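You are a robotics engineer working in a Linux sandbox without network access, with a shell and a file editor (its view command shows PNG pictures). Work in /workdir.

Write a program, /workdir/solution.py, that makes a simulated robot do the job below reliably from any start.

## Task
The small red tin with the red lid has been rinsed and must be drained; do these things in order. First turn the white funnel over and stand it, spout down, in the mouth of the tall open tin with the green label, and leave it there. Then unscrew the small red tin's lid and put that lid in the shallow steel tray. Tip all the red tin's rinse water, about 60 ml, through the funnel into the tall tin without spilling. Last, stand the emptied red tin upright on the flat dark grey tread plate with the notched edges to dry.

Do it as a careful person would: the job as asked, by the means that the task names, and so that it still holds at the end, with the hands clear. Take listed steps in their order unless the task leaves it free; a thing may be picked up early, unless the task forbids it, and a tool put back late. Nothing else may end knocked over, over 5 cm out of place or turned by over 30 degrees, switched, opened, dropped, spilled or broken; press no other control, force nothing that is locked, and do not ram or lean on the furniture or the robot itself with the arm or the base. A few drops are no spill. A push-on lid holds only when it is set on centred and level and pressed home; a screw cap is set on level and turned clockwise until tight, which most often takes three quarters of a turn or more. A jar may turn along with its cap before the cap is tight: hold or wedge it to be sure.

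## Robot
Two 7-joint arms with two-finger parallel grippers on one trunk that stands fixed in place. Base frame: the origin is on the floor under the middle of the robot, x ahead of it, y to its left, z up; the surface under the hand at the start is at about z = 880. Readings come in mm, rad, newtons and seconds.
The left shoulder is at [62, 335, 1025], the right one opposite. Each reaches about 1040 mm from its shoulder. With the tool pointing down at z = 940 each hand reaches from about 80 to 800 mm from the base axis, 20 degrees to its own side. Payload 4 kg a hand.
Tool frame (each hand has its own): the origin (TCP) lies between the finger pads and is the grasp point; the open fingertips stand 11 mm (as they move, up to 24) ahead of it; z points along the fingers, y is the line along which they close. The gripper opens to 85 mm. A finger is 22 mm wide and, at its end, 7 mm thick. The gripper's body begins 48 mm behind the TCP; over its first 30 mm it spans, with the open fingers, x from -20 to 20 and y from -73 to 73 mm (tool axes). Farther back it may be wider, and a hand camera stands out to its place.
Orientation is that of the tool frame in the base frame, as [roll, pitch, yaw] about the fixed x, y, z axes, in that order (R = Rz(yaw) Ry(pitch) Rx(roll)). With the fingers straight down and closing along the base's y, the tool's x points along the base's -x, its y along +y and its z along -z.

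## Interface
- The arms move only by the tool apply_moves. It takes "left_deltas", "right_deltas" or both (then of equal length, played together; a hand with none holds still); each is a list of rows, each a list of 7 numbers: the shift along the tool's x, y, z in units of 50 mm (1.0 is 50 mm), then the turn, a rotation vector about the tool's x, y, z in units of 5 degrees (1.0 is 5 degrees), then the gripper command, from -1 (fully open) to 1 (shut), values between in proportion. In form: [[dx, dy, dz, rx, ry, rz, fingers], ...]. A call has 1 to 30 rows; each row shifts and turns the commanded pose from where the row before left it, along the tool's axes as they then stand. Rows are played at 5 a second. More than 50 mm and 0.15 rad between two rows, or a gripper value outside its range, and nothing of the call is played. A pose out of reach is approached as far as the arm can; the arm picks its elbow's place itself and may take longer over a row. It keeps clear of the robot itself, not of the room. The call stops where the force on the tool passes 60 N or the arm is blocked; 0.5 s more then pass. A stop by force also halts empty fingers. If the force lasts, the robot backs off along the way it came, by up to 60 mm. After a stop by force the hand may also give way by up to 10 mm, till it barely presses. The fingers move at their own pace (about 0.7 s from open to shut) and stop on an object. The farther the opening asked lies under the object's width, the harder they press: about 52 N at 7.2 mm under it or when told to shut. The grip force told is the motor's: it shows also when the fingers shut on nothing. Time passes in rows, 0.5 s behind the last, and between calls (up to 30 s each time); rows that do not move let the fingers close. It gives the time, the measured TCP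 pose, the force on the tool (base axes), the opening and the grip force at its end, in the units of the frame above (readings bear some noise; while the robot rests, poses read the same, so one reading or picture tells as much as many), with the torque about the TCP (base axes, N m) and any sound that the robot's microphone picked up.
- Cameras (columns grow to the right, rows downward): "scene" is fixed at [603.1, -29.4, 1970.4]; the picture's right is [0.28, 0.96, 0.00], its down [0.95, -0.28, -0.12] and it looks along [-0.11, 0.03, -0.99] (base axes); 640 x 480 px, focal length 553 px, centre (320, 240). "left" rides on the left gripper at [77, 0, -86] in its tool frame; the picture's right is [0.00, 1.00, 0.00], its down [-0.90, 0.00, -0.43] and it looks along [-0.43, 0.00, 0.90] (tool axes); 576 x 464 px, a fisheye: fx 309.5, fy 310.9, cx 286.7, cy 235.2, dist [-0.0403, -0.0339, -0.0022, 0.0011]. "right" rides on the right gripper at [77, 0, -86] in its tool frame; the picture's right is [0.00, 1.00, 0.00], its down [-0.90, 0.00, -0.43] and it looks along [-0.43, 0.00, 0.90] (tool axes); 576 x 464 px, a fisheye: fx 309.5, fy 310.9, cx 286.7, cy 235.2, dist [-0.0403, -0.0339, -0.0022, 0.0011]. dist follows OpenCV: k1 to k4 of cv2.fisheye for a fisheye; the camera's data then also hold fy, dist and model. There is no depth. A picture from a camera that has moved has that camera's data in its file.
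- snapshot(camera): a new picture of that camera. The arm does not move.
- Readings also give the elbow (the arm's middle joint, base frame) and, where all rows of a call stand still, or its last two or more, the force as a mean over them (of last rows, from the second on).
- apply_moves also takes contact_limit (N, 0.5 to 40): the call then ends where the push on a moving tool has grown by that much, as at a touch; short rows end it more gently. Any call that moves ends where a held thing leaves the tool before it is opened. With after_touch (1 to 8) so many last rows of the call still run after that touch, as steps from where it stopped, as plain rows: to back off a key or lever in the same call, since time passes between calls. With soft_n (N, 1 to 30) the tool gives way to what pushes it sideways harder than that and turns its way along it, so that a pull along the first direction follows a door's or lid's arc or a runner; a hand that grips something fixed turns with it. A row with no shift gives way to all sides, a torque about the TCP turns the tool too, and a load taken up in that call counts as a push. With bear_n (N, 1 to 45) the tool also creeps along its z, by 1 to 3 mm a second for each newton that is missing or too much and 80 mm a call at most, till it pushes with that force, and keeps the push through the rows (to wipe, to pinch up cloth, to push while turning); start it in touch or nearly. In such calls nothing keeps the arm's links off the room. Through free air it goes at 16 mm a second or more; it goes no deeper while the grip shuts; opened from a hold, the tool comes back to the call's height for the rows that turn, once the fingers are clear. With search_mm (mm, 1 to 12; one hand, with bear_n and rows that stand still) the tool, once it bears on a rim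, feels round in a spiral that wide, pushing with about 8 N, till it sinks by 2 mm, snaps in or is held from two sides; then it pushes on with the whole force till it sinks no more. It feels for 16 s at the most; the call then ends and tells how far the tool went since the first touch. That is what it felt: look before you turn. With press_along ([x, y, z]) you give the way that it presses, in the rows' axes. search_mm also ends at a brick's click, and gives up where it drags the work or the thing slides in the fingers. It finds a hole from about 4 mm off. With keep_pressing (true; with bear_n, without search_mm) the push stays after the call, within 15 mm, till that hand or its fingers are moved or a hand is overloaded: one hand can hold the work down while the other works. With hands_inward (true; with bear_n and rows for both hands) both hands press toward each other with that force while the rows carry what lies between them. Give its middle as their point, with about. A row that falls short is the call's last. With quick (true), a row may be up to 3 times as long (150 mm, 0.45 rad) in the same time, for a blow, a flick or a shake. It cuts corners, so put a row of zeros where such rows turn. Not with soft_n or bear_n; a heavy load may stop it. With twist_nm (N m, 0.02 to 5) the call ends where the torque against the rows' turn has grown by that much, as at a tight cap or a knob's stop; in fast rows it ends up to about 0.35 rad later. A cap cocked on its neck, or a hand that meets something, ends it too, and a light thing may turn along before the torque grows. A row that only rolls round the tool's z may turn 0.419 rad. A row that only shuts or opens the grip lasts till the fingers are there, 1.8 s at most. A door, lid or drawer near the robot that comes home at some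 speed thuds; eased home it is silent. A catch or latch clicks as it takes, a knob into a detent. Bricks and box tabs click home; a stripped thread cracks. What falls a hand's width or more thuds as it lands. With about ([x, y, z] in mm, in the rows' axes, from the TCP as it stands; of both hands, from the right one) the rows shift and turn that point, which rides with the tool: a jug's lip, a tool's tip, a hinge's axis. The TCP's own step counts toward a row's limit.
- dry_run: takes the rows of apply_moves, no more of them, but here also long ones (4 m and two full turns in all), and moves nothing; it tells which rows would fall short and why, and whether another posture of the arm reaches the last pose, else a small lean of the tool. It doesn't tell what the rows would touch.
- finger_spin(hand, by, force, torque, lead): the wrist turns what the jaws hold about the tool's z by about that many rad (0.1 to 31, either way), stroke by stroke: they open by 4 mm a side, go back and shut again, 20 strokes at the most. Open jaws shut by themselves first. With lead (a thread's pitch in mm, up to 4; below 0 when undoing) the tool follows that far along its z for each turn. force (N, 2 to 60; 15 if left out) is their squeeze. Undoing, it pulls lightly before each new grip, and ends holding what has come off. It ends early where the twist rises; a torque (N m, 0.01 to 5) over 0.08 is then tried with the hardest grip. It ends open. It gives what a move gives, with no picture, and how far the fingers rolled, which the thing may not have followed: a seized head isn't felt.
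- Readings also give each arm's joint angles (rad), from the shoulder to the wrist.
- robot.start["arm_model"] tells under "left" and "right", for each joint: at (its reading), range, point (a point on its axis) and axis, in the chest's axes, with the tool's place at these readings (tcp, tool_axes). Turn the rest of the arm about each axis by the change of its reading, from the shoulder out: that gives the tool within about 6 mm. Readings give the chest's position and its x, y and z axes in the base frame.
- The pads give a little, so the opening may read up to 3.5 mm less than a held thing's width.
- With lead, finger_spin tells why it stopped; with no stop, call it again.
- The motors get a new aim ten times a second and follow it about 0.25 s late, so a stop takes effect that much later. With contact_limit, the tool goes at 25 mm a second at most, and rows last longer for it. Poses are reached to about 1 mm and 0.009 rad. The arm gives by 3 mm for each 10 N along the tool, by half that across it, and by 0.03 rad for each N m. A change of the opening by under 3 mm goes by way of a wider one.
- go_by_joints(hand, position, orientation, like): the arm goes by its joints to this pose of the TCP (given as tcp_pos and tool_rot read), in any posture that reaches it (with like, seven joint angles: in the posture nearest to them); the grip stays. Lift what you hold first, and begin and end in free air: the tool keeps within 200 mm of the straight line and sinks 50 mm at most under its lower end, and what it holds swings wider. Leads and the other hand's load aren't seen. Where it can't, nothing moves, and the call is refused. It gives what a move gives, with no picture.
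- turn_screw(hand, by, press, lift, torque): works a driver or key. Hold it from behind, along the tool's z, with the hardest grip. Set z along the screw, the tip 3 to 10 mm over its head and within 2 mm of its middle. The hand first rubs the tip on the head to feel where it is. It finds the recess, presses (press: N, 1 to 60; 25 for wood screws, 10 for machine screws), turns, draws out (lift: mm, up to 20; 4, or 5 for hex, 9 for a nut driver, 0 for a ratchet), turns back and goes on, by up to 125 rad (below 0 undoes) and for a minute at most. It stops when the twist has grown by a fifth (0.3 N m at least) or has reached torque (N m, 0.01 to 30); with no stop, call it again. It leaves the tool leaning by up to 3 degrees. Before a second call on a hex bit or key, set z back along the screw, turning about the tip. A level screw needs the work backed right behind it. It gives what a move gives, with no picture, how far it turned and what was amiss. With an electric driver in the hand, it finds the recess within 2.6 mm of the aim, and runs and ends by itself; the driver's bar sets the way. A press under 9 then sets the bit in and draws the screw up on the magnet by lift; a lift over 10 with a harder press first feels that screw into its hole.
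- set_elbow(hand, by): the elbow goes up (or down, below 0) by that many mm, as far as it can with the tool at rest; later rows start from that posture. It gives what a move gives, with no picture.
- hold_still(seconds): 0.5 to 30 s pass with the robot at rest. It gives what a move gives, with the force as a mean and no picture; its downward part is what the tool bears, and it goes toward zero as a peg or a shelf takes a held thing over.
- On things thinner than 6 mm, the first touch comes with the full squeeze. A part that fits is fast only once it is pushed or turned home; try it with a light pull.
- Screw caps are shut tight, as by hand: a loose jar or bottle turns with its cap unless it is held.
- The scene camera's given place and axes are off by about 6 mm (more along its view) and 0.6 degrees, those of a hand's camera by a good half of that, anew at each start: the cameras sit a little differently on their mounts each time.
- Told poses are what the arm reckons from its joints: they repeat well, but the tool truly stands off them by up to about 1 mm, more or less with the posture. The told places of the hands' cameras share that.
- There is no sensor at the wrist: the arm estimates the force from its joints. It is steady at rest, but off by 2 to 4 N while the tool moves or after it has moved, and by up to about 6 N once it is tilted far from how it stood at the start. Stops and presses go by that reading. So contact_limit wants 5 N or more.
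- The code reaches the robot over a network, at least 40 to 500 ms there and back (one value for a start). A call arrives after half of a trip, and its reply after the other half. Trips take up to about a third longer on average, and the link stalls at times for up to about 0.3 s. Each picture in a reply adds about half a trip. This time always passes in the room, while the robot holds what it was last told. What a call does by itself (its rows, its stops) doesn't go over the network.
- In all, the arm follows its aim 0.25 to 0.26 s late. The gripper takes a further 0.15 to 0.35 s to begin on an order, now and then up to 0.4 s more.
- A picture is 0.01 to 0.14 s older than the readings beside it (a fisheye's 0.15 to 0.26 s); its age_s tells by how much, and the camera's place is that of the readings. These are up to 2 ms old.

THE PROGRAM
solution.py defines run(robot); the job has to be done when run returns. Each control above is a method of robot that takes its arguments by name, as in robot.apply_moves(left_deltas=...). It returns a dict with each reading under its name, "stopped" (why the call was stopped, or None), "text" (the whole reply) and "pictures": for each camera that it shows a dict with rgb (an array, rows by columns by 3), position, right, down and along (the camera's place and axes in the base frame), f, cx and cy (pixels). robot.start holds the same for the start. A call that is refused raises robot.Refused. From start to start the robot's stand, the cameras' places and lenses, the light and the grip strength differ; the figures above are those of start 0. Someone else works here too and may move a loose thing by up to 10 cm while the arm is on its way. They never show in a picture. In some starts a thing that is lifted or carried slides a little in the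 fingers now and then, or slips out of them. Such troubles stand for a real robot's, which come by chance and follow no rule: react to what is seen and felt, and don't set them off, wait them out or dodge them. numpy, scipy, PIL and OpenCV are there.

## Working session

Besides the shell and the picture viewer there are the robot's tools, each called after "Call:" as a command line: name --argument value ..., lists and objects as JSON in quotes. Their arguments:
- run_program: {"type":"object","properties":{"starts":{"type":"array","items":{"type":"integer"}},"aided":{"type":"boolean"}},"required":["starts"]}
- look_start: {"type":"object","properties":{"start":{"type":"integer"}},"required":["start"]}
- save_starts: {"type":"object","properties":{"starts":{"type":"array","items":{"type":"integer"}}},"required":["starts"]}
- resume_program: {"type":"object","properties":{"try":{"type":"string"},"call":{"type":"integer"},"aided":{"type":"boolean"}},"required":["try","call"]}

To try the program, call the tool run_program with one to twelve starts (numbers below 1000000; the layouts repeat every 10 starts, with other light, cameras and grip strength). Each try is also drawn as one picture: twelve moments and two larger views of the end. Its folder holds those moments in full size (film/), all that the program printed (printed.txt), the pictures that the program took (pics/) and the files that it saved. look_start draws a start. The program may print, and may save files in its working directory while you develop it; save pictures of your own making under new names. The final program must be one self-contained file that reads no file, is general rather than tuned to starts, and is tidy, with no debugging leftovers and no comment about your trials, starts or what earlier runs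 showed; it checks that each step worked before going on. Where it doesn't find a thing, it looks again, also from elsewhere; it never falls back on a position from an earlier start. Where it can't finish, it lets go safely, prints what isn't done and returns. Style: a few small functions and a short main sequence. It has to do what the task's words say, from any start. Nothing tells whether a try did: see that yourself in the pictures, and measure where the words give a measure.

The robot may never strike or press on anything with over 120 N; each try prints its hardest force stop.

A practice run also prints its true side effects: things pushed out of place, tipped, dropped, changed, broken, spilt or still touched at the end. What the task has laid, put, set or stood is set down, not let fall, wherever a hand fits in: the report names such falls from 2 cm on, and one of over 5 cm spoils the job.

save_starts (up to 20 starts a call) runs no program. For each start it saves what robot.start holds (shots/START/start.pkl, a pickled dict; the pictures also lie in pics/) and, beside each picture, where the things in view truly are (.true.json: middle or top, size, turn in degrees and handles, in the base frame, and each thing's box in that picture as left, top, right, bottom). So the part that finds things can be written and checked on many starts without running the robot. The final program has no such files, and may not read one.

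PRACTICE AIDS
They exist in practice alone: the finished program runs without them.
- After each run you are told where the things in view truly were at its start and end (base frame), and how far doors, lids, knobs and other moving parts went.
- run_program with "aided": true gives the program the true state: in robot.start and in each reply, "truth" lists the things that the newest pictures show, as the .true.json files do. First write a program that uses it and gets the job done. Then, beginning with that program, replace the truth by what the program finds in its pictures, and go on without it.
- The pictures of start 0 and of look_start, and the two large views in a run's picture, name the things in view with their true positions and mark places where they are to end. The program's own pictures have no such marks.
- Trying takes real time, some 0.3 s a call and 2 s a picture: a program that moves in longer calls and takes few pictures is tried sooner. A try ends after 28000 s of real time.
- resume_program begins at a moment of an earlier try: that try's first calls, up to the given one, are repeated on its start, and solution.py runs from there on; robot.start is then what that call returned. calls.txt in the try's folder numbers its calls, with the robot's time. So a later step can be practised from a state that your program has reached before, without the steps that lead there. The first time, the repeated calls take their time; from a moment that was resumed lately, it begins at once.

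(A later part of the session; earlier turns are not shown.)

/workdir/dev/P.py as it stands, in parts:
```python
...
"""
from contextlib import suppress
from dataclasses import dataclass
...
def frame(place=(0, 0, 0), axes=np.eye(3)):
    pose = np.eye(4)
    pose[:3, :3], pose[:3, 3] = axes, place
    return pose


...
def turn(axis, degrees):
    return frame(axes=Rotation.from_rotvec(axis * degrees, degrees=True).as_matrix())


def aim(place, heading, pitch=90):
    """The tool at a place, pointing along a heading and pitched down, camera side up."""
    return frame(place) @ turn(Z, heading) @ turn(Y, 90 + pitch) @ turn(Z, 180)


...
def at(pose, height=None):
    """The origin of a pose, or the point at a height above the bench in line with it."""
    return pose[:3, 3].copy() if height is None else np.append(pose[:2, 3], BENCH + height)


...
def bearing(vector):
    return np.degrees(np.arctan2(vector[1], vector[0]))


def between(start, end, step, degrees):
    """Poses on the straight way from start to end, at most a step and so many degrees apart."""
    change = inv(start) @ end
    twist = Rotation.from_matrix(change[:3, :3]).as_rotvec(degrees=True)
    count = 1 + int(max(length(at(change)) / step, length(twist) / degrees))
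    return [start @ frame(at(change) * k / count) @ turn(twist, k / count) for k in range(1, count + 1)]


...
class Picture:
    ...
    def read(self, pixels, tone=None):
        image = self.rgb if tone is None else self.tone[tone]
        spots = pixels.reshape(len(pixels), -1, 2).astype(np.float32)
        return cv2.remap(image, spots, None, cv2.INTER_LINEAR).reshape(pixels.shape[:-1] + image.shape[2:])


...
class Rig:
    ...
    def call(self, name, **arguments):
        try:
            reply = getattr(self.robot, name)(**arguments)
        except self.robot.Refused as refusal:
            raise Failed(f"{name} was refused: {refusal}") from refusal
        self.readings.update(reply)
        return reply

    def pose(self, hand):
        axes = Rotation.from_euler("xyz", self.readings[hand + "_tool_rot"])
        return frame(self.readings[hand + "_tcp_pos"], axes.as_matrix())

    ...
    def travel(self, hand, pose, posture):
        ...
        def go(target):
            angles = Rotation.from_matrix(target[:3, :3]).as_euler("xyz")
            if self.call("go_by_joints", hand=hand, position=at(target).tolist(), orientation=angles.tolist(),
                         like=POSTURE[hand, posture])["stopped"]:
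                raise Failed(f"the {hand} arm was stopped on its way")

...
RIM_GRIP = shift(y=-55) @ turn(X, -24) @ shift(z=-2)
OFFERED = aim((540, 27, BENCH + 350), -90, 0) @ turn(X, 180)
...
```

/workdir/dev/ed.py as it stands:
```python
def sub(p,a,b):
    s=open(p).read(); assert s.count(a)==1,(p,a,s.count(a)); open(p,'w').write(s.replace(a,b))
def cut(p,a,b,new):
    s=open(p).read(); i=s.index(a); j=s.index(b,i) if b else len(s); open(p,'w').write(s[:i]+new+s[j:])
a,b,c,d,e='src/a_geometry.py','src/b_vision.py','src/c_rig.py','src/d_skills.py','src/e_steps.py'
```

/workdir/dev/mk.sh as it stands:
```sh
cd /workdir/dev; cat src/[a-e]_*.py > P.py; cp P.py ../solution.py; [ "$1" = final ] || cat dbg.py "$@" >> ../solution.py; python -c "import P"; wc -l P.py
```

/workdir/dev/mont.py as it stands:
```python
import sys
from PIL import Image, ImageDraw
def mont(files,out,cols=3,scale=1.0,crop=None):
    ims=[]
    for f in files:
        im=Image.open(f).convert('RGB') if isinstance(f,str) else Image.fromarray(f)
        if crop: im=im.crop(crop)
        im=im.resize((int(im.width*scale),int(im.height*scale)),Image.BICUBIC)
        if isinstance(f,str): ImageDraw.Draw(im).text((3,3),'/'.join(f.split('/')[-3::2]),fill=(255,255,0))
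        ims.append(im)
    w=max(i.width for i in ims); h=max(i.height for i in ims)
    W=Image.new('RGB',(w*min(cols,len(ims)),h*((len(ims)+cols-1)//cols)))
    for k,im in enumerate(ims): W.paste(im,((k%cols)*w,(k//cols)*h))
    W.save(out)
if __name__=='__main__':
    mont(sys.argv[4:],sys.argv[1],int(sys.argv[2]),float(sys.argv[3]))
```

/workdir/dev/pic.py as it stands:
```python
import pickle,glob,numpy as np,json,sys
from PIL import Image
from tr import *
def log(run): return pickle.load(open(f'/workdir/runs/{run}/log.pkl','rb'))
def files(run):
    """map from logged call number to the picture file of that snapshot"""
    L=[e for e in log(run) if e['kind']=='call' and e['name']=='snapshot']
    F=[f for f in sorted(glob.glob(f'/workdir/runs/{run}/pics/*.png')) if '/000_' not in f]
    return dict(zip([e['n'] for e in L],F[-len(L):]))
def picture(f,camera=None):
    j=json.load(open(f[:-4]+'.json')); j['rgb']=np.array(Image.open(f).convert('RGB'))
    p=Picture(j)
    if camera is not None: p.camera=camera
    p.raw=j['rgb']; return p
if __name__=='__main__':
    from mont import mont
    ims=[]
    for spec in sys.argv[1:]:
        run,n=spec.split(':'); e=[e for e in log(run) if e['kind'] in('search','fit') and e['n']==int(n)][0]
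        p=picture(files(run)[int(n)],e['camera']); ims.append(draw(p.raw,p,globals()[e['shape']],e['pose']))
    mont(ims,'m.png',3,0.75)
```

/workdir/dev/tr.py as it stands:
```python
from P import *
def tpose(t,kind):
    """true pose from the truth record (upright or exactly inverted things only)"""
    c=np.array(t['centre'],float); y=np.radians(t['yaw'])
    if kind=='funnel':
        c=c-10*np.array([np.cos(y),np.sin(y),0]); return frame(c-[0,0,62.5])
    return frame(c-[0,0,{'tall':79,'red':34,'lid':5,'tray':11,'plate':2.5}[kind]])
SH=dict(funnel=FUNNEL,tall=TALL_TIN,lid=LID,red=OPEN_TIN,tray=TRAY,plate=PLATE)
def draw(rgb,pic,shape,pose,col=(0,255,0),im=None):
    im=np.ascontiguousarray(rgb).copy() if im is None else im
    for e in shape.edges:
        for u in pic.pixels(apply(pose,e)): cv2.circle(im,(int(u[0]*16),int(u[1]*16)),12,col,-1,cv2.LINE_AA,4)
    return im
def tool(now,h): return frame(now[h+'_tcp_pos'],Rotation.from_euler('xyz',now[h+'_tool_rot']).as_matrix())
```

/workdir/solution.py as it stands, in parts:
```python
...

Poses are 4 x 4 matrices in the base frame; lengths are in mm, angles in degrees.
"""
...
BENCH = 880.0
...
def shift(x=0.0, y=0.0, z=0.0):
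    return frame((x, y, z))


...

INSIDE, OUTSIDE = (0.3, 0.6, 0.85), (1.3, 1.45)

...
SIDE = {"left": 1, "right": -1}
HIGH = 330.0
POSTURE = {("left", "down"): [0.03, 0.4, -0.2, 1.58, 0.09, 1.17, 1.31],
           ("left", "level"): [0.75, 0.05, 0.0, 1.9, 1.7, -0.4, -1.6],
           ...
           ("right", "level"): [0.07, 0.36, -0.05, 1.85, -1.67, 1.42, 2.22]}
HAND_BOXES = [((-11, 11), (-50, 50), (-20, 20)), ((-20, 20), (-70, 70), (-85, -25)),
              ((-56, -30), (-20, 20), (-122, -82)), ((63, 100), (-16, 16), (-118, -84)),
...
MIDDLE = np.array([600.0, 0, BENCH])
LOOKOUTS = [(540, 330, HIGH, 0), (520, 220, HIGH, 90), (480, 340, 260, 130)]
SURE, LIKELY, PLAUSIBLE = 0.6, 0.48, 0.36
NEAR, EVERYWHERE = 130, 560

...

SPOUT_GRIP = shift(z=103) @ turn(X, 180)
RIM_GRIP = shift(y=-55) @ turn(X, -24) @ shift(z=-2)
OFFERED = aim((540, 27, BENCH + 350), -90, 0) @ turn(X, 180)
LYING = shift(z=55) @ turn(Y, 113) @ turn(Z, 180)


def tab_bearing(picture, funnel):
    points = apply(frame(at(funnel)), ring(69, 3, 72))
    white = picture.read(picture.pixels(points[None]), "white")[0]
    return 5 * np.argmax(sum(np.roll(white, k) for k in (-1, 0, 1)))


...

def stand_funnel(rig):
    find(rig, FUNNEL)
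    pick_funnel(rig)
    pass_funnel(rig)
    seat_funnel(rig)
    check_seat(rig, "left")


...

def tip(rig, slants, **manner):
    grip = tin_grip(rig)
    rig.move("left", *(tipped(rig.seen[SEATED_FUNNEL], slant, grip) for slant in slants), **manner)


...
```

Call:
resume_program --try "023_start45" --call 208

```text
start 45: the program ran to its end; ended at 360 s after 12 calls; force stops 0; side effects: none; picture: runs/024_start45/film.png
truly, at the start (base frame, mm): funnel middle [500.0, 190.0, 942.0], turned -90.0 degrees; steam oil tin middle [550.0, 0.0, 959.0], turned -90.0 degrees; tapping paste tin middle [470.0, -180.0, 914.0], turned -90.0 degrees; tread plate middle [801.0, 43.0, 883.0], turned -90.0 degrees; lid middle [470.0, -180.0, 946.0], turned -90.0 degrees; lid middle [420.0, 80.0, 885.0], turned -90.0 degrees; steel parts tray middle [450.0, -370.0, 891.0], turned -90.0 degrees
truly, at the end (base frame, mm): funnel middle [549.0, 10.0, 1019.0], turned 96.0 degrees; steam oil tin middle [550.0, 0.0, 959.0], turned -90.0 degrees; tapping paste tin middle [807.0, 47.0, 918.0], turned -64.0 degrees; tread plate middle [801.0, 43.0, 883.0], turned -90.0 degrees; valve adjuster middle [806.0, -70.0, 909.0], turned to 0.0 degrees (shut -180.0, open 180.0); copper trough middle [706.0, -14.0, 885.0], turned -90.0 degrees; safety valve middle [806.0, -70.0, 894.0], turned -90.0 degrees; copper channel middle [707.0, -53.0, 884.0], turned -90.0 degrees; valve adjuster middle [808.0, -120.0, 909.0], turned to -0.0 degrees (shut -180.0, open 180.0); safety valve middle [808.0, -120.0, 894.0], turned -90.0 degrees; bent black panel middle [997.0, -28.0, 903.0], turned -90.0 degrees; union nut on the gauge pipe middle [633.0, -206.0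, 886.0], turned -89.0 degrees; pressure gauge middle [702.0, -217.0, 890.0], turned -89.0 degrees; thick copper pipe middle [694.0, -195.0, 887.0], turned -90.0 degrees; union nut on the bent pipe middle [675.0, -264.0, 885.0], turned -90.0 degrees; thin copper pipe middle [720.0, -201.0, 882.0], turned -90.0 degrees
truly, parts that move: timer dial turns from 0 (shut) to 120 (open) degrees: 0 at the start, 0 to 0 on the way, 0 at the end; valve lever turns from 0 (shut) to 60 (open) degrees: -0 at the start, -0 to -0 on the way, -0 at the end; valve adjuster turns from -180 (shut) to 180 (open) degrees: 0 at the start, 0 to 0 on the way, 0 at the end; valve adjuster turns from -180 (shut) to 180 (open) degrees: -0 at the start, -0 to -0 on the way, -0 at the end; valve adjuster turns from -180 (shut) to 180 (open) degrees: -0 at the start, -0 to -0 on the way, -0 at the end
[[ 1.800e-01 -3.000e-02  9.800e-01 -1.425e+01]
 [ 2.000e-02 -1.000e+00 -3.000e-02  2.300e+00]
 [ 9.800e-01  2.000e-02 -1.800e-01  3.838e+01]
 [ 0.000e+00  0.000e+00  0.000e+00  1.000e+00]] 0.7634722673498101
False
[[ 1.800e-01 -3.000e-02  9.800e-01 -1.400e+01]
 [ 1.000e-02 -1.000e+00 -3.000e-02  2.320e+00]
 [ 9.800e-01  2.000e-02 -1.700e-01  3.884e+01]
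 [ 0.000e+00  0.000e+00  0.000e+00  1.000e+00]] 0.7835822332371183
False
[[  1.           0.           0.         806.05378576]
 [  0.           1.           0.          46.69947928]
 [  0.           0.           1.         880.        ]
 [  0.           0.           0.           1.        ]] 0.6326116573482073
```

```bash
cd /workdir/dev; sh mk.sh; tail -5 ../solution.py
```

```text
875 P.py
_run0=run
def run(robot):
    _truth(robot.start)
    try: _run0(robot)
    finally: pickle.dump(LOG,open('log.pkl','wb'))
```

Call:
run_program --starts '[46,47,48,49,50,51,52,53,54,55]' --aided true

```text
start 46: the program ran to its end; ended at 306 s after 181 calls; force stops 0; side effects: none; picture: runs/025_start46/film.png
truly, at the start (base frame, mm): funnel middle [500.0, 240.0, 942.0], turned -90.0 degrees; steam oil tin middle [550.0, 50.0, 959.0], turned -90.0 degrees; tapping paste tin middle [470.0, -130.0, 914.0], turned -90.0 degrees; tread plate middle [801.0, 93.0, 883.0], turned -90.0 degrees; lid middle [470.0, -130.0, 946.0], turned -90.0 degrees; lid middle [420.0, 130.0, 885.0], turned -90.0 degrees; steel parts tray middle [450.0, -320.0, 891.0], turned -90.0 degrees
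truly, at the end (base frame, mm): funnel middle [545.0, 60.0, 1019.0], turned 113.0 degrees; steam oil tin middle [550.0, 50.0, 959.0], turned -90.0 degrees; tapping paste tin middle [805.0, 95.0, 918.0], turned -82.0 degrees; tread plate middle [801.0, 93.0, 883.0], turned -90.0 degrees; union nut on the gauge pipe middle [633.0, -156.0, 886.0], turned -89.0 degrees; pressure gauge middle [702.0, -167.0, 890.0], turned -89.0 degrees; thick copper pipe middle [694.0, -145.0, 887.0], turned -90.0 degrees; union nut on the bent pipe middle [675.0, -214.0, 885.0], turned -90.0 degrees; thin copper pipe middle [720.0, -151.0, 882.0], turned -90.0 degrees; bent copper pipe middle [710.0, -233.0, 887.0], turned -90.0 degrees; valve adjuster middle [806.0, -20.0, 909.0], turned to 0.0 degrees (shut -180.0, open 180.0); valve adjuster middle [808.0, -70.0, 909.0], turned to -0.0 degrees (shut -180.0, open 180.0); copper washer middle [778.0, -202.0, 881.0], turned -90.0 degrees; copper channel middle [707.0, -3.0, 884.0], turned -90.0 degrees; safety valve middle [806.0, -20.0, 894.0], turned -90.0 degrees; copper trough middle [706.0, 36.0, 885.0], turned -90.0 degrees
truly, parts that move: valve adjuster turns from -180 (shut) to 180 (open) degrees: 0 at the start, 0 to 0 on the way, -0 at the end; valve adjuster turns from -180 (shut) to 180 (open) degrees: 0 at the start, 0 to 0 on the way, 0 at the end; valve adjuster turns from -180 (shut) to 180 (open) degrees: -0 at the start, -0 to -0 on the way, -0 at the end
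Done.

start 47: the program ran to its end; ended at 292 s after 181 calls; force stops 0; side effects: none; picture: runs/025_start47/film.png
truly, at the start (base frame, mm): funnel middle [450.0, 240.0, 942.0], turned -90.0 degrees; steam oil tin middle [500.0, 50.0, 959.0], turned -90.0 degrees; tapping paste tin middle [420.0, -130.0, 914.0], turned -90.0 degrees; tread plate middle [751.0, 93.0, 883.0], turned -90.0 degrees; lid middle [420.0, -130.0, 946.0], turned -90.0 degrees; lid middle [370.0, 130.0, 885.0], turned -90.0 degrees; steel parts tray middle [400.0, -320.0, 891.0], turned -90.0 degrees
truly, at the end (base frame, mm): funnel middle [496.0, 61.0, 1020.0], turned 103.0 degrees; steam oil tin middle [500.0, 50.0, 959.0], turned -90.0 degrees; tapping paste tin middle [759.0, 95.0, 918.0], turned -88.0 degrees; tread plate middle [751.0, 93.0, 883.0], turned -90.0 degrees; union nut on the gauge pipe middle [583.0, -156.0, 886.0], turned -89.0 degrees; pressure gauge middle [652.0, -167.0, 890.0], turned -89.0 degrees; thick copper pipe middle [644.0, -145.0, 887.0], turned -90.0 degrees; thin copper pipe middle [670.0, -151.0, 882.0], turned -90.0 degrees; union nut on the bent pipe middle [625.0, -214.0, 885.0], turned -90.0 degrees; bent copper pipe middle [660.0, -233.0, 887.0], turned -90.0 degrees; valve adjuster middle [758.0, -70.0, 909.0], turned to -0.0 degrees (shut -180.0, open 180.0); copper channel middle [657.0, -3.0, 884.0], turned -90.0 degrees; valve adjuster middle [756.0, -20.0, 909.0], turned to 0.0 degrees (shut -180.0, open 180.0); safety valve middle [758.0, -70.0, 894.0], turned -90.0 degrees; copper washer middle [728.0, -202.0, 881.0], turned -90.0 degrees; safety valve middle [756.0, -20.0, 894.0], turned -90.0 degrees
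truly, parts that move: timer dial turns from 0 (shut) to 120 (open) degrees: 0 at the start, 0 to 0 on the way, 0 at the end; valve adjuster turns from -180 (shut) to 180 (open) degrees: 0 at the start, 0 to 0 on the way, -0 at the end; valve adjuster turns from -180 (shut) to 180 (open) degrees: 0 at the start, 0 to 0 on the way, 0 at the end; valve adjuster turns from -180 (shut) to 180 (open) degrees: -0 at the start, -0 to -0 on the way, -0 at the end; pump lever turns from 0 (shut) to 30 (open) degrees: -0 at the start, -0 to -0 on the way, -0 at the end; valve spindle slides from 0 (shut) to 2 (open) mm: -0 at the start, -0 to -0 on the way, -0 at the end
Done.

start 48: the program ran to its end; ended at 366 s after 183 calls; force stops 0; side effects: none; picture: runs/025_start48/film.png
truly, at the start (base frame, mm): funnel middle [500.0, 190.0, 942.0], turned -90.0 degrees; steam oil tin middle [550.0, 0.0, 959.0], turned -90.0 degrees; tapping paste tin middle [470.0, -180.0, 914.0], turned -90.0 degrees; tread plate middle [801.0, 43.0, 883.0], turned -90.0 degrees; lid middle [470.0, -180.0, 946.0], turned -90.0 degrees; lid middle [420.0, 80.0, 885.0], turned -90.0 degrees; steel parts tray middle [450.0, -370.0, 891.0], turned -90.0 degrees
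truly, at the end (base frame, mm): funnel middle [545.0, 10.0, 1020.0], turned 107.0 degrees; steam oil tin middle [550.0, 0.0, 959.0], turned -90.0 degrees; tapping paste tin middle [803.0, 43.0, 918.0], turned -79.0 degrees; tread plate middle [801.0, 43.0, 883.0], turned -90.0 degrees; union nut on the gauge pipe middle [633.0, -206.0, 886.0], turned -89.0 degrees; pressure gauge middle [702.0, -217.0, 890.0], turned -89.0 degrees; thick copper pipe middle [694.0, -195.0, 887.0], turned -90.0 degrees; union nut on the bent pipe middle [675.0, -264.0, 885.0], turned -90.0 degrees; thin copper pipe middle [720.0, -201.0, 882.0], turned -90.0 degrees; bent copper pipe middle [710.0, -283.0, 887.0], turned -90.0 degrees; valve adjuster middle [806.0, -70.0, 909.0], turned to 0.0 degrees (shut -180.0, open 180.0); copper channel middle [707.0, -53.0, 884.0], turned -90.0 degrees; valve adjuster middle [808.0, -120.0, 909.0], turned to -0.0 degrees (shut -180.0, open 180.0); safety valve middle [806.0, -70.0, 894.0], turned -90.0 degrees; copper trough middle [706.0, -14.0, 885.0], turned -90.0 degrees; copper washer middle [778.0, -252.0, 881.0], turned -90.0 degrees
truly, parts that move: timer dial turns from 0 (shut) to 120 (open) degrees: 0 at the start, 0 to 0 on the way, 0 at the end; valve lever turns from 0 (shut) to 60 (open) degrees: -0 at the start, -0 to -0 on the way, -0 at the end; valve adjuster turns from -180 (shut) to 180 (open) degrees: 0 at the start, 0 to 0 on the way, -0 at the end; valve adjuster turns from -180 (shut) to 180 (open) degrees: 0 at the start, 0 to 0 on the way, 0 at the end; valve adjuster turns from -180 (shut) to 180 (open) degrees: -0 at the start, -0 to -0 on the way, -0 at the end; valve spindle slides from 0 (shut) to 2 (open)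 mm: -0 at the start, -0 to -0 on the way, -0 at the end
Done.

start 49: the program ran to its end; ended at 294 s after 181 calls; force stops 0; side effects: none; picture: runs/025_start49/film.png
truly, at the start (base frame, mm): funnel middle [500.0, 240.0, 942.0], turned -90.0 degrees; steam oil tin middle [550.0, 50.0, 959.0], turned -90.0 degrees; tapping paste tin middle [470.0, -130.0, 914.0], turned -90.0 degrees; tread plate middle [801.0, 93.0, 883.0], turned -90.0 degrees; lid middle [470.0, -130.0, 946.0], turned -90.0 degrees; lid middle [420.0, 130.0, 885.0], turned -90.0 degrees; steel parts tray middle [450.0, -320.0, 891.0], turned -90.0 degrees
truly, at the end (base frame, mm): funnel middle [545.0, 59.0, 1019.0], turned 112.0 degrees; steam oil tin middle [550.0, 50.0, 959.0], turned -90.0 degrees; tapping paste tin middle [805.0, 91.0, 918.0], turned -57.0 degrees; tread plate middle [801.0, 93.0, 883.0], turned -90.0 degrees; union nut on the gauge pipe middle [633.0, -156.0, 886.0], turned -89.0 degrees; pressure gauge middle [702.0, -167.0, 890.0], turned -89.0 degrees; thick copper pipe middle [694.0, -145.0, 887.0], turned -90.0 degrees; thin copper pipe middle [720.0, -151.0, 882.0], turned -90.0 degrees; union nut on the bent pipe middle [675.0, -214.0, 885.0], turned -90.0 degrees; bent copper pipe middle [710.0, -233.0, 887.0], turned -90.0 degrees; valve adjuster middle [806.0, -20.0, 909.0], turned to 0.0 degrees (shut -180.0, open 180.0); copper channel middle [707.0, -3.0, 884.0], turned -90.0 degrees; valve adjuster middle [808.0, -70.0, 909.0], turned to -0.0 degrees (shut -180.0, open 180.0); safety valve middle [806.0, -20.0, 894.0], turned -90.0 degrees; copper trough middle [706.0, 36.0, 885.0], turned -90.0 degrees; safety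 valve middle [808.0, -70.0, 894.0], turned -90.0 degrees
truly, parts that move: valve lever turns from 0 (shut) to 60 (open) degrees: -0 at the start, -0 to -0 on the way, -0 at the end; valve adjuster turns from -180 (shut) to 180 (open) degrees: 0 at the start, 0 to 0 on the way, -0 at the end; valve adjuster turns from -180 (shut) to 180 (open) degrees: 0 at the start, 0 to 0 on the way, 0 at the end; valve adjuster turns from -180 (shut) to 180 (open) degrees: -0 at the start, -0 to -0 on the way, -0 at the end
Done.

start 50: the program ran to its end; ended at 300 s after 180 calls; force stops 0; side effects: none; picture: runs/025_start50/film.png
truly, at the start (base frame, mm): funnel middle [500.0, 240.0, 942.0], turned -90.0 degrees; steam oil tin middle [550.0, 50.0, 959.0], turned -90.0 degrees; tapping paste tin middle [470.0, -130.0, 914.0], turned -90.0 degrees; tread plate middle [801.0, 93.0, 883.0], turned -90.0 degrees; lid middle [470.0, -130.0, 946.0], turned -90.0 degrees; lid middle [420.0, 130.0, 885.0], turned -90.0 degrees; steel parts tray middle [450.0, -320.0, 891.0], turned -90.0 degrees
truly, at the end (base frame, mm): funnel middle [545.0, 60.0, 1019.0], turned 108.0 degrees; steam oil tin middle [550.0, 50.0, 959.0], turned -90.0 degrees; tapping paste tin middle [804.0, 95.0, 918.0], turned -61.0 degrees; tread plate middle [801.0, 93.0, 883.0], turned -90.0 degrees; union nut on the gauge pipe middle [633.0, -156.0, 886.0], turned -89.0 degrees; pressure gauge middle [702.0, -167.0, 890.0], turned -89.0 degrees; thick copper pipe middle [694.0, -145.0, 887.0], turned -90.0 degrees; union nut on the bent pipe middle [675.0, -214.0, 885.0], turned -90.0 degrees; thin copper pipe middle [720.0, -151.0, 882.0], turned -90.0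 degrees; bent copper pipe middle [710.0, -233.0, 887.0], turned -90.0 degrees; valve adjuster middle [806.0, -20.0, 909.0], turned to 0.0 degrees (shut -180.0, open 180.0); valve adjuster middle [808.0, -70.0, 909.0], turned to -0.0 degrees (shut -180.0, open 180.0); copper channel middle [707.0, -3.0, 884.0], turned -90.0 degrees; safety valve middle [806.0, -20.0, 894.0], turned -90.0 degrees; copper washer middle [778.0, -202.0, 881.0], turned -90.0 degrees; copper trough middle [706.0, 36.0, 885.0], turned -90.0 degrees
truly, parts that move: valve lever turns from 0 (shut) to 60 (open) degrees: -0 at the start, -0 to -0 on the way, -0 at the end; valve adjuster turns from -180 (shut) to 180 (open) degrees: 0 at the start, 0 to 0 on the way, -0 at the end; valve adjuster turns from -180 (shut) to 180 (open) degrees: 0 at the start, 0 to 0 on the way, 0 at the end; valve adjuster turns from -180 (shut) to 180 (open) degrees: -0 at the start, -0 to -0 on the way, -0 at the end
Done.

start 51: the program ran to its end; ended at 333 s after 181 calls; force stops 0; side effects: none; picture: runs/025_start51/film.png
truly, at the start (base frame, mm): funnel middle [450.0, 240.0, 942.0], turned -90.0 degrees; steam oil tin middle [500.0, 50.0, 959.0], turned -90.0 degrees; tapping paste tin middle [420.0, -130.0, 914.0], turned -90.0 degrees; tread plate middle [751.0, 93.0, 883.0], turned -90.0 degrees; lid middle [420.0, -130.0, 946.0], turned -90.0 degrees; lid middle [370.0, 130.0, 885.0], turned -90.0 degrees; steel parts tray middle [400.0, -320.0, 891.0], turned -90.0 degrees
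truly, at the end (base frame, mm): funnel middle [495.0, 59.0, 1019.0], turned 114.0 degrees; steam oil tin middle [500.0, 50.0, 959.0], turned -90.0 degrees; tapping paste tin middle [754.0, 96.0, 918.0], turned -95.0 degrees; tread plate middle [751.0, 93.0, 883.0], turned -90.0 degrees; union nut on the gauge pipe middle [583.0, -156.0, 886.0], turned -89.0 degrees; pressure gauge middle [652.0, -167.0, 890.0], turned -89.0 degrees; thick copper pipe middle [644.0, -145.0, 887.0], turned -90.0 degrees; union nut on the bent pipe middle [625.0, -214.0, 885.0], turned -90.0 degrees; thin copper pipe middle [670.0, -151.0, 882.0], turned -90.0 degrees; bent copper pipe middle [660.0, -233.0, 887.0], turned -90.0 degrees; valve adjuster middle [756.0, -20.0, 909.0], turned to 0.0 degrees (shut -180.0, open 180.0); copper channel middle [657.0, -3.0, 884.0], turned -90.0 degrees; valve adjuster middle [758.0, -70.0, 909.0], turned to -0.0 degrees (shut -180.0, open 180.0); safety valve middle [756.0, -20.0, 894.0], turned -90.0 degrees; copper washer middle [728.0, -202.0, 881.0], turned -90.0 degrees; copper trough middle [656.0, 36.0, 885.0], turned -90.0 degrees
truly, parts that move: timer dial turns from 0 (shut) to 120 (open) degrees: 0 at the start, 0 to 0 on the way, 0 at the end; valve lever turns from 0 (shut) to 60 (open) degrees: -0 at the start, -0 to -0 on the way, -0 at the end; valve adjuster turns from -180 (shut) to 180 (open) degrees: 0 at the start, 0 to 0 on the way, -0 at the end; valve adjuster turns from -180 (shut) to 180 (open) degrees: 0 at the start, 0 to 0 on the way, 0 at the end; valve adjuster turns from -180 (shut) to 180 (open) degrees: -0 at the start, -0 to -0 on the way, -0 at the end; pump lever turns from 0 (shut) to 30 (open) degrees: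 -0 at the start, -0 to -0 on the way, -0 at the end; valve spindle slides from 0 (shut) to 2 (open) mm: -0 at the start, -0 to -0 on the way, -0 at the end
Done.

start 52: the program ran to its end; ended at 431 s after 203 calls; force stops 0; side effects: none; picture: runs/025_start52/film.png
truly, at the start (base frame, mm): funnel middle [500.0, 190.0, 942.0], turned -90.0 degrees; steam oil tin middle [550.0, 0.0, 959.0], turned -90.0 degrees; tapping paste tin middle [470.0, -180.0, 914.0], turned -90.0 degrees; tread plate middle [801.0, 43.0, 883.0], turned -90.0 degrees; lid middle [470.0, -180.0, 946.0], turned -90.0 degrees; lid middle [420.0, 80.0, 885.0], turned -90.0 degrees; steel parts tray middle [450.0, -370.0, 891.0], turned -90.0 degrees
truly, at the end (base frame, mm): funnel middle [548.0, 10.0, 1019.0], turned 103.0 degrees; steam oil tin middle [550.0, 0.0, 959.0], turned -90.0 degrees; tapping paste tin middle [806.0, 43.0, 918.0], turned -76.0 degrees; tread plate middle [801.0, 43.0, 883.0], turned -90.0 degrees; union nut on the gauge pipe middle [633.0, -206.0, 886.0], turned -89.0 degrees; pressure gauge middle [702.0, -217.0, 890.0], turned -89.0 degrees; thick copper pipe middle [694.0, -195.0, 887.0], turned -90.0 degrees; thin copper pipe middle [720.0, -201.0, 882.0], turned -90.0 degrees; union nut on the bent pipe middle [675.0, -264.0, 885.0], turned -90.0 degrees; bent copper pipe middle [710.0, -283.0, 887.0], turned -90.0 degrees; valve adjuster middle [808.0, -120.0, 909.0], turned to -0.0 degrees (shut -180.0, open 180.0); valve adjuster middle [806.0, -70.0, 909.0], turned to 0.0 degrees (shut -180.0, open 180.0); copper channel middle [707.0, -53.0, 884.0], turned -90.0 degrees; copper washer middle [778.0, -252.0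, 881.0], turned -90.0 degrees; safety valve middle [808.0, -120.0, 894.0], turned -90.0 degrees; safety valve middle [806.0, -70.0, 894.0], turned -90.0 degrees
truly, parts that move: timer dial turns from 0 (shut) to 120 (open) degrees: 0 at the start, 0 to 0 on the way, 0 at the end; valve adjuster turns from -180 (shut) to 180 (open) degrees: 0 at the start, 0 to 0 on the way, 0 at the end; valve adjuster turns from -180 (shut) to 180 (open) degrees: -0 at the start, -0 to -0 on the way, -0 at the end; valve adjuster turns from -180 (shut) to 180 (open) degrees: 0 at the start, 0 to 0 on the way, -0 at the end
Trouble: the red tin has slid too far in the fingers
Done.

start 53: the program ran to its end; ended at 313 s after 181 calls; force stops 0; side effects: none; picture: runs/025_start53/film.png
truly, at the start (base frame, mm): funnel middle [500.0, 240.0, 942.0], turned -90.0 degrees; steam oil tin middle [550.0, 50.0, 959.0], turned -90.0 degrees; tapping paste tin middle [470.0, -130.0, 914.0], turned -90.0 degrees; tread plate middle [801.0, 93.0, 883.0], turned -90.0 degrees; lid middle [470.0, -130.0, 946.0], turned -90.0 degrees; lid middle [420.0, 130.0, 885.0], turned -90.0 degrees; steel parts tray middle [450.0, -320.0, 891.0], turned -90.0 degrees
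truly, at the end (base frame, mm): funnel middle [545.0, 60.0, 1019.0], turned 110.0 degrees; steam oil tin middle [550.0, 50.0, 959.0], turned -90.0 degrees; tapping paste tin middle [808.0, 95.0, 918.0], turned -81.0 degrees; tread plate middle [801.0, 93.0, 883.0], turned -90.0 degrees; union nut on the gauge pipe middle [633.0, -156.0, 886.0], turned -89.0 degrees; pressure gauge middle [702.0, -167.0, 890.0], turned -89.0 degrees; thick copper pipe middle [694.0, -145.0, 887.0], turned -90.0 degrees; thin copper pipe middle [720.0, -151.0, 882.0], turned -90.0 degrees; union nut on the bent pipe middle [675.0, -214.0, 885.0], turned -90.0 degrees; bent copper pipe middle [710.0, -233.0, 887.0], turned -90.0 degrees; valve adjuster middle [808.0, -70.0, 909.0], turned to -0.0 degrees (shut -180.0, open 180.0); copper channel middle [707.0, -3.0, 884.0], turned -90.0 degrees; valve adjuster middle [806.0, -20.0, 909.0], turned to 0.0 degrees (shut -180.0, open 180.0); safety valve middle [808.0, -70.0, 894.0], turned -90.0 degrees; copper washer middle [778.0, -202.0, 881.0], turned -90.0 degrees; safety valve middle [806.0, -20.0, 894.0], turned -90.0 degrees
truly, parts that move: valve lever turns from 0 (shut) to 60 (open) degrees: -0 at the start, -0 to -0 on the way, -0 at the end; valve adjuster turns from -180 (shut) to 180 (open) degrees: 0 at the start, 0 to 0 on the way, -0 at the end; valve adjuster turns from -180 (shut) to 180 (open) degrees: 0 at the start, 0 to 0 on the way, 0 at the end; valve adjuster turns from -180 (shut) to 180 (open) degrees: -0 at the start, -0 to -0 on the way, -0 at the end; valve spindle slides from 0 (shut) to 2 (open) mm: -0 at the start, -0 to -0 on the way, -0 at the end
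Done.

start 54: the program ran to its end; ended at 344 s after 185 calls; force stops 0; side effects: none; picture: runs/025_start54/film.png
truly, at the start (base frame, mm): funnel middle [450.0, 240.0, 942.0], turned -90.0 degrees; steam oil tin middle [500.0, 50.0, 959.0], turned -90.0 degrees; tapping paste tin middle [420.0, -130.0, 914.0], turned -90.0 degrees; tread plate middle [751.0, 93.0, 883.0], turned -90.0 degrees; lid middle [420.0, -130.0, 946.0], turned -90.0 degrees; lid middle [370.0, 130.0, 885.0], turned -90.0 degrees; steel parts tray middle [400.0, -320.0, 891.0], turned -90.0 degrees; union nut on the gauge pipe middle [583.0, -156.0, 886.0], turned -89.0 degrees
truly, at the end (base frame, mm): funnel middle [495.0, 61.0, 1019.0], turned 111.0 degrees; steam oil tin middle [500.0, 50.0, 959.0], turned -90.0 degrees; tapping paste tin middle [758.0, 94.0, 918.0], turned -83.0 degrees; tread plate middle [751.0, 93.0, 883.0], turned -90.0 degrees; union nut on the gauge pipe middle [583.0, -156.0, 886.0], turned -89.0 degrees; pressure gauge middle [652.0, -167.0, 890.0], turned -89.0 degrees; thick copper pipe middle [644.0, -145.0, 887.0], turned -90.0 degrees; thin copper pipe middle [670.0, -151.0, 882.0], turned -90.0 degrees; union nut on the bent pipe middle [625.0, -214.0, 885.0], turned -90.0 degrees; bent copper pipe middle [660.0, -233.0, 887.0], turned -90.0 degrees; valve adjuster middle [756.0, -20.0, 909.0], turned to 0.0 degrees (shut -180.0, open 180.0); copper channel middle [657.0, -3.0, 884.0], turned -90.0 degrees; valve adjuster middle [758.0, -70.0, 909.0], turned to -0.0 degrees (shut -180.0, open 180.0); safety valve middle [756.0, -20.0, 894.0], turned -90.0 degrees; safety valve middle [758.0, -70.0, 894.0],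 turned -90.0 degrees; copper washer middle [728.0, -202.0, 881.0], turned -90.0 degrees
truly, parts that move: timer dial turns from 0 (shut) to 120 (open) degrees: 0 at the start, 0 to 0 on the way, 0 at the end; valve lever turns from 0 (shut) to 60 (open) degrees: -0 at the start, -0 to -0 on the way, -0 at the end; valve adjuster turns from -180 (shut) to 180 (open) degrees: 0 at the start, 0 to 0 on the way, -0 at the end; valve adjuster turns from -180 (shut) to 180 (open) degrees: 0 at the start, 0 to 0 on the way, 0 at the end; valve adjuster turns from -180 (shut) to 180 (open) degrees: -0 at the start, -0 to -0 on the way, -0 at the end; pump lever turns from 0 (shut) to 30 (open) degrees: -0 at the start, -0 to -0 on the way, -0 at the end
Done.

start 55: the program ran to its end; ended at 328 s after 178 calls; force stops 0; side effects: none; picture: runs/025_start55/film.png
truly, at the start (base frame, mm): funnel middle [500.0, 190.0, 942.0], turned -90.0 degrees; steam oil tin middle [550.0, 0.0, 959.0], turned -90.0 degrees; tapping paste tin middle [470.0, -180.0, 914.0], turned -90.0 degrees; tread plate middle [801.0, 43.0, 883.0], turned -90.0 degrees; lid middle [470.0, -180.0, 946.0], turned -90.0 degrees; lid middle [420.0, 80.0, 885.0], turned -90.0 degrees; steel parts tray middle [450.0, -370.0, 891.0], turned -90.0 degrees
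truly, at the end (base frame, mm): funnel middle [544.0, 9.0, 1019.0], turned 114.0 degrees; steam oil tin middle [550.0, 0.0, 959.0], turned -90.0 degrees; tapping paste tin middle [802.0, 44.0, 918.0], turned -84.0 degrees; tread plate middle [801.0, 43.0, 883.0], turned -90.0 degrees; union nut on the gauge pipe middle [633.0, -206.0, 886.0], turned -89.0 degrees; pressure gauge middle [702.0, -217.0, 890.0], turned -89.0 degrees; thick copper pipe middle [694.0, -195.0, 887.0], turned -90.0 degrees; union nut on the bent pipe middle [675.0, -264.0, 885.0], turned -90.0 degrees; thin copper pipe middle [720.0, -201.0, 882.0], turned -90.0 degrees; bent copper pipe middle [710.0, -283.0, 887.0], turned -90.0 degrees; valve adjuster middle [806.0, -70.0, 909.0], turned to 0.0 degrees (shut -180.0, open 180.0); valve adjuster middle [808.0, -120.0, 909.0], turned to -0.0 degrees (shut -180.0, open 180.0); copper channel middle [707.0, -53.0, 884.0], turned -90.0 degrees; copper washer middle [778.0, -252.0, 881.0], turned -90.0 degrees; safety valve middle [806.0, -70.0, 894.0], turned -90.0 degrees; copper trough middle [706.0, -14.0, 885.0], turned -90.0 degrees
truly, parts that move: timer dial turns from 0 (shut) to 120 (open) degrees: 0 at the start, 0 to 0 on the way, 0 at the end; valve lever turns from 0 (shut) to 60 (open) degrees: -0 at the start, -0 to -0 on the way, -0 at the end; valve adjuster turns from -180 (shut) to 180 (open) degrees: 0 at the start, 0 to 0 on the way, 0 at the end; valve adjuster turns from -180 (shut) to 180 (open) degrees: -0 at the start, -0 to -0 on the way, -0 at the end; valve adjuster turns from -180 (shut) to 180 (open) degrees: 0 at the start, 0 to 0 on the way, -0 at the end
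Done.
```

```bash
cd /workdir/dev; rm -rf src_v2; cp -r src src_v2; python stats.py 025 | cut -c1-220; python - <<'E'
from pic import *
from mont import mont
ims=[]
for s in (46,47,48,52):
    run=f'025_start{s}'; F=files(run); L=[e for e in log(run) if e['kind'] in ('fit','search')]
    tips=[e for e in L if e['where'].startswith('drain_tin/tip/')]
    chk=[e for e in L if e['where'].startswith('drain_tin/tin_grip')]
    fin=[e for e in L if e['where']=='park_tin/spot']
    ims+=[F[tips[-2]['n']],F[chk[-1]['n']],F[fin[-1]['n']]]
mont(ims,'m.png',3,0.6)
E
```

```text
025_start46 
025_start47 slid r-FUNN@seat_ 9mm 2deg
025_start48 refused@stand_funnel/pass_funnel/travel/go
025_start49 slid l-FUNN@pass_ 8mm 2deg
025_start50 refused@stand_funnel/pass_funnel/travel/go
025_start51 
025_start52 slid l-OPEN@carry 12mm 0deg; stop@put_back:stopped in row 12 (left hand): the force on the to; slid l-OPEN@carry 11mm 0deg; slid l-OPEN@carry 6mm 1deg; moved OPEN_TIN 404
025_start53 slid l-OPEN@close 4mm 4deg
025_start54 moved FUNNEL 598; moved FUNNEL 597; moved LID 11
025_start55 
survey  find scene TALL_TIN                                    n= 10 score 0.70 0.77 0.82 maxerr [16 18  0]
stand_funnel  find scene FUNNEL                                n= 10 score 0.46 0.76 0.78 maxerr [20 19  0]
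stand_funnel pick_funnel spot left FUNNEL                      n= 40 score 0.67 0.73 0.77 maxerr [2 3 0]
stand_funnel pick_funnel in_hand left FUNNEL                   n= 10 score 0.62 0.64 0.66 maxerr [2 4 3]
stand_funnel pass_funnel in_hand left FUNNEL                   n= 20 score 0.53 0.56 0.58 maxerr 
stand_funnel seat_funnel in_hand left FUNNEL                   n= 20 score 0.57 0.59 0.65 maxerr [ 4 13  3]
stand_funnel seat_funnel spot right TALL_TIN                   n= 26 score 0.67 0.70 0.75 maxerr [2 3 0]
stand_funnel  check_seat left SEATED_FUNNEL                    n= 10 score 0.67 0.69 0.70 maxerr [3 4 1]
open_tin  find scene TRAY                                      n= 10 score 0.56 0.68 0.80 maxerr [17 18  0]
open_tin  find scene LID                                       n= 10 score 0.54 0.78 0.79 maxerr [16 17  0]
open_tin hold_tin spot left LID                                n= 30 score 0.69 0.72 0.74 maxerr [4 2 0]
open_tin unscrew spot right LID                                n= 20 score 0.61 0.68 0.75 maxerr [1 3 1]
open_tin lay_lid spot right TRAY                               n= 28 score 0.47 0.61 0.73 maxerr [2 3 0]
open_tin  spot right LOOSE_LID                                 n= 10 score 0.73 0.75 0.77 maxerr [2 1 2]
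drain_tin carry_tin in_hand left OPEN_TIN                      n= 52 score 0.75 0.77 0.80 maxerr [4 3 3]
drain_tin close_in in_hand left OPEN_TIN                       n= 20 score 0.75 0.77 0.80 maxerr [3 2 2]
drain_tin close_in spot left SEATED_FUNNEL                     n= 10 score 0.47 0.52 0.54 maxerr [5 3 0]
drain_tin tip in_hand left OPEN_TIN                            n= 30 score 0.66 0.70 0.78 maxerr [4 3 2]
drain_tin tin_grip in_hand left OPEN_TIN                       n= 10 score 0.68 0.70 0.71 maxerr [4 3 2]
park_tin  find scene PLATE                                     n= 10 score 0.64 0.67 0.69 maxerr [16 14  0]
park_tin close_in in_hand left OPEN_TIN                        n= 40 score 0.67 0.69 0.73 maxerr [4 3 2]
park_tin close_in spot right PLATE                             n= 30 score 0.62 0.64 0.67 maxerr [1 4 0]
park_tin on_plate in_hand left OPEN_TIN                        n= 60 score 0.69 0.72 0.77 maxerr [3 4 2]
park_tin  spot left OPEN_TIN                                   n= 10 score 0.60 0.61 0.63 maxerr [3 3 4]
open_tin  find left TRAY                                       n=  2 score 0.58 0.59 0.60 maxerr [4 1 0]
drain_tin  find scene OPEN_TIN                                 n=  1 score 0.66 0.66 0.66 maxerr [4 7 0]
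drain_tin hold_tin spot left OPEN_TIN                          n=  2 score 0.72 0.75 0.77 maxerr [0 2 0]
stand_funnel  find left FUNNEL                                 n=  2 score 0.68 0.71 0.75 maxerr [3 1 0]
stand_funnel  find right FUNNEL                                n=  1 score 0.29 0.29 0.29 maxerr [ 48 595   0]
open_tin  find left LID                                        n=  1 score 0.57 0.57 0.57 maxerr [ 7 10  0]
```

View /workdir/dev/m.png

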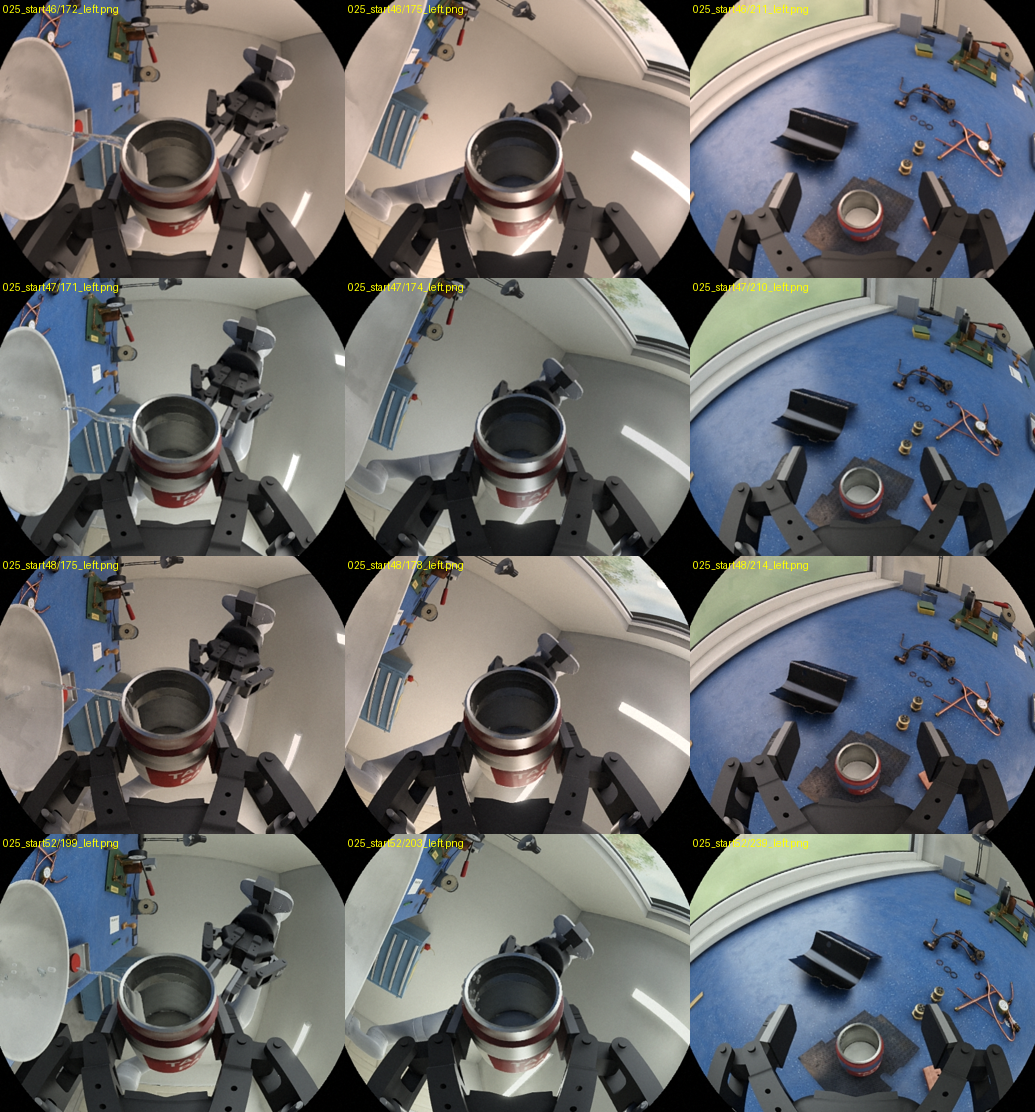

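```bash
cd /workdir/dev; python show.py 025_start48 f | grep -i "refused" | cut -c1-400; python show.py 025_start47 f | grep -E "seat"; python - <<'E'
from ed import *
sub(a,'''def between(start''','''def roll_pitch_yaw(pose):
    """An orientation as the robot takes it, in radians."""
    yaw = bearing(pose[:3, 0])
    rest = turn(Z, -yaw) @ pose
    return [np.arctan2(-rest[1, 2], rest[1, 1]), np.arctan2(-rest[2, 0], rest[0, 0]), np.radians(yaw)]


def between(start''')
sub(c,'''            angles = Rotation.from_matrix(target[:3, :3]).as_euler("xyz")
            if self.call("go_by_joints", hand=hand, position=at(target).tolist(), orientation=angles.tolist(),
''','''            if self.call("go_by_joints", hand=hand, position=at(target).tolist(), orientation=roll_pitch_yaw(target),
''')
sub(a,'''    return [np.arctan2(-rest[1, 2], rest[1, 1]), np.arctan2(-rest[2, 0], rest[0, 0]), np.radians(yaw)]''','''    return np.append(np.arctan2(-rest[[1, 2], [2, 0]], rest[[1, 0], [1, 0]]), np.radians(yaw)).tolist()''')
sub(a,'''    return np.append(np.arctan2(-rest[[1, 2], [2, 0]], rest[[1, 0], [1, 0]]), np.radians(yaw)).tolist()''','''    return [math.atan2(-rest[1, 2], rest[1, 1]), math.atan2(-rest[2, 0], rest[0, 0]), math.radians(yaw)]''')
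sub(a,'from contextlib import','import math\nfrom contextlib import')
E
sh mk.sh final; python - <<'E'
from P import *
worst=0
for R in [*Rotation.random(300,random_state=1).as_matrix(),(OFFERED@RIM_GRIP)[:3,:3],aim((0,0,0),30,0)[:3,:3],aim((0,0,0),-90)[:3,:3]]:
    worst=max(worst,np.abs(Rotation.from_euler('xyz',roll_pitch_yaw(frame(axes=R))).as_matrix()-R).max())
print(worst)
import re,collections
s=open('P.py').read()
names=set(re.findall(r'^\s*(?:def|class) (\w+)',s,re.M))|set(re.findall(r'\b([A-Z][A-Z_]{2,})\b',s))
print([n for n in names if len(re.findall(r'\b'+n+r'\b',s))<2], max(map(len,s.splitlines())))
E
python -m pyflakes P.py 2>&1 | head
```

```text
35 stand_funnel/pass_funnel/travel/go go_by_joints was refused: it found no way there; nothing moved
   48 stand_funnel/seat_funnel/in_hand left FUNNEL 0.59 [507, 50, 1203] tilt 175 err [1.0, -13.0, -2.0]
   50 stand_funnel/seat_funnel/close_in/spot right TALL_TIN 0.75 [501, 52, 880] tilt 0 err [1.0, 2.0, 0.0]
   52 stand_funnel/seat_funnel/close_in/spot right TALL_TIN 0.73 [499, 51, 880] tilt 0 err [-1.0, 1.0, 0.0]
   54 stand_funnel/seat_funnel/close_in/spot right TALL_TIN 0.69 [499, 53, 880] tilt 0 err [-1.0, 3.0, 0.0]
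   56 stand_funnel/seat_funnel/in_hand left FUNNEL 0.58 [496, 61, 1112] tilt 178 err [-1.0, -4.0, 0.0]
   60 stand_funnel/check_seat left SEATED_FUNNEL 0.69 [500, 48, 1083] tilt 2 err [-0.0, -2.0, 1.0]
882 P.py
5.551115123125783e-16
['INTER_LINEAR', 'TM_CCOEFF_NORMED'] 117
python3.13: No module named pyflakes
```

```bash
cd /workdir/dev; python - <<'E'
from ed import *
sub(a,'''Poses are 4 x 4 matrices''','''Things are found by fitting their outlines to the pictures, and are looked at again on the way
to them and while they are held. A step that meets trouble puts everything down and begins again.
Poses are 4 x 4 matrices''')
sub(b,'INSIDE, OUTSIDE = (0.3, 0.6, 0.85), (1.3, 1.45)','INSIDE, OUTSIDE = (0.3, 0.6, 0.85), (1.3, 1.45)  # scales of an outline')
sub(c,'HIGH = 330.0\n','HIGH = 330.0  # height above the bench at which the hands cross it\n')
sub(c,'HAND_BOXES = [','# The space that fingers, gripper, camera and wrist take up in the tool frame.\nHAND_BOXES = [')
sub(d,'LOOKOUTS = [(540, 330, HIGH, 0), (520, 220, HIGH, 90), (480, 340, 260, 130)]','LOOKOUTS = [(540, 330, HIGH, 0), (520, 220, HIGH, 90), (480, 340, 260, 130)]  # x, y, height, heading')
sub(d,'SURE, LIKELY, PLAUSIBLE = 0.6, 0.48, 0.36','SURE, LIKELY, PLAUSIBLE = 0.6, 0.48, 0.36  # scores of a fitted outline')
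sub(d,'NEAR, EVERYWHERE = 130, 560','NEAR, EVERYWHERE = 130, 560  # spans of a search')
sub(e,'SPOUT_GRIP = shift','# A grip is the tool\'s pose in the frame of the thing; the funnel\'s z runs from its rim to its spout.\nSPOUT_GRIP = shift')
sub(e,'OFFERED = aim((540, 27, BENCH + 350), -90, 0) @ turn(X, 180)','OFFERED = aim((540, 27, BENCH + 350), -90, 0) @ turn(X, 180)  # the funnel as it changes hands')
sub(e,'LYING = shift(z=55) @ turn(Y, 113) @ turn(Z, 180)','LYING = shift(z=55) @ turn(Y, 113) @ turn(Z, 180)  # the funnel on its side on the bench')
sub(e,'''def tab_bearing(picture, funnel):
''','''def tab_bearing(picture, funnel):
    """The direction in which the tab stands out from the funnel's rim."""
''')
sub(e,'''def tip(rig, slants, **manner):
''','''def tip(rig, slants, **manner):
    """Tips the tin about its lip through these slants."""
''')
sub(e,'''def stand_funnel(rig):
''','''def stand_funnel(rig):
    """Turns the funnel over, from hand to hand, and stands it in the tall tin."""
''')
E
sh mk.sh final; rm -rf src_v3; cp -r src src_v3; md5sum ../solution.py; grep -nE "truth|pickle|open\(|print\(" ../solution.py
```

```text
889 P.py
8e2104afce6f93e05b75a168a09a03c9  ../solution.py
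876:            print("Trouble:", trouble)
887:            print("Not done:", "; ".join(words for _, words in STEPS[k:]))
889:    print("Done.")
```

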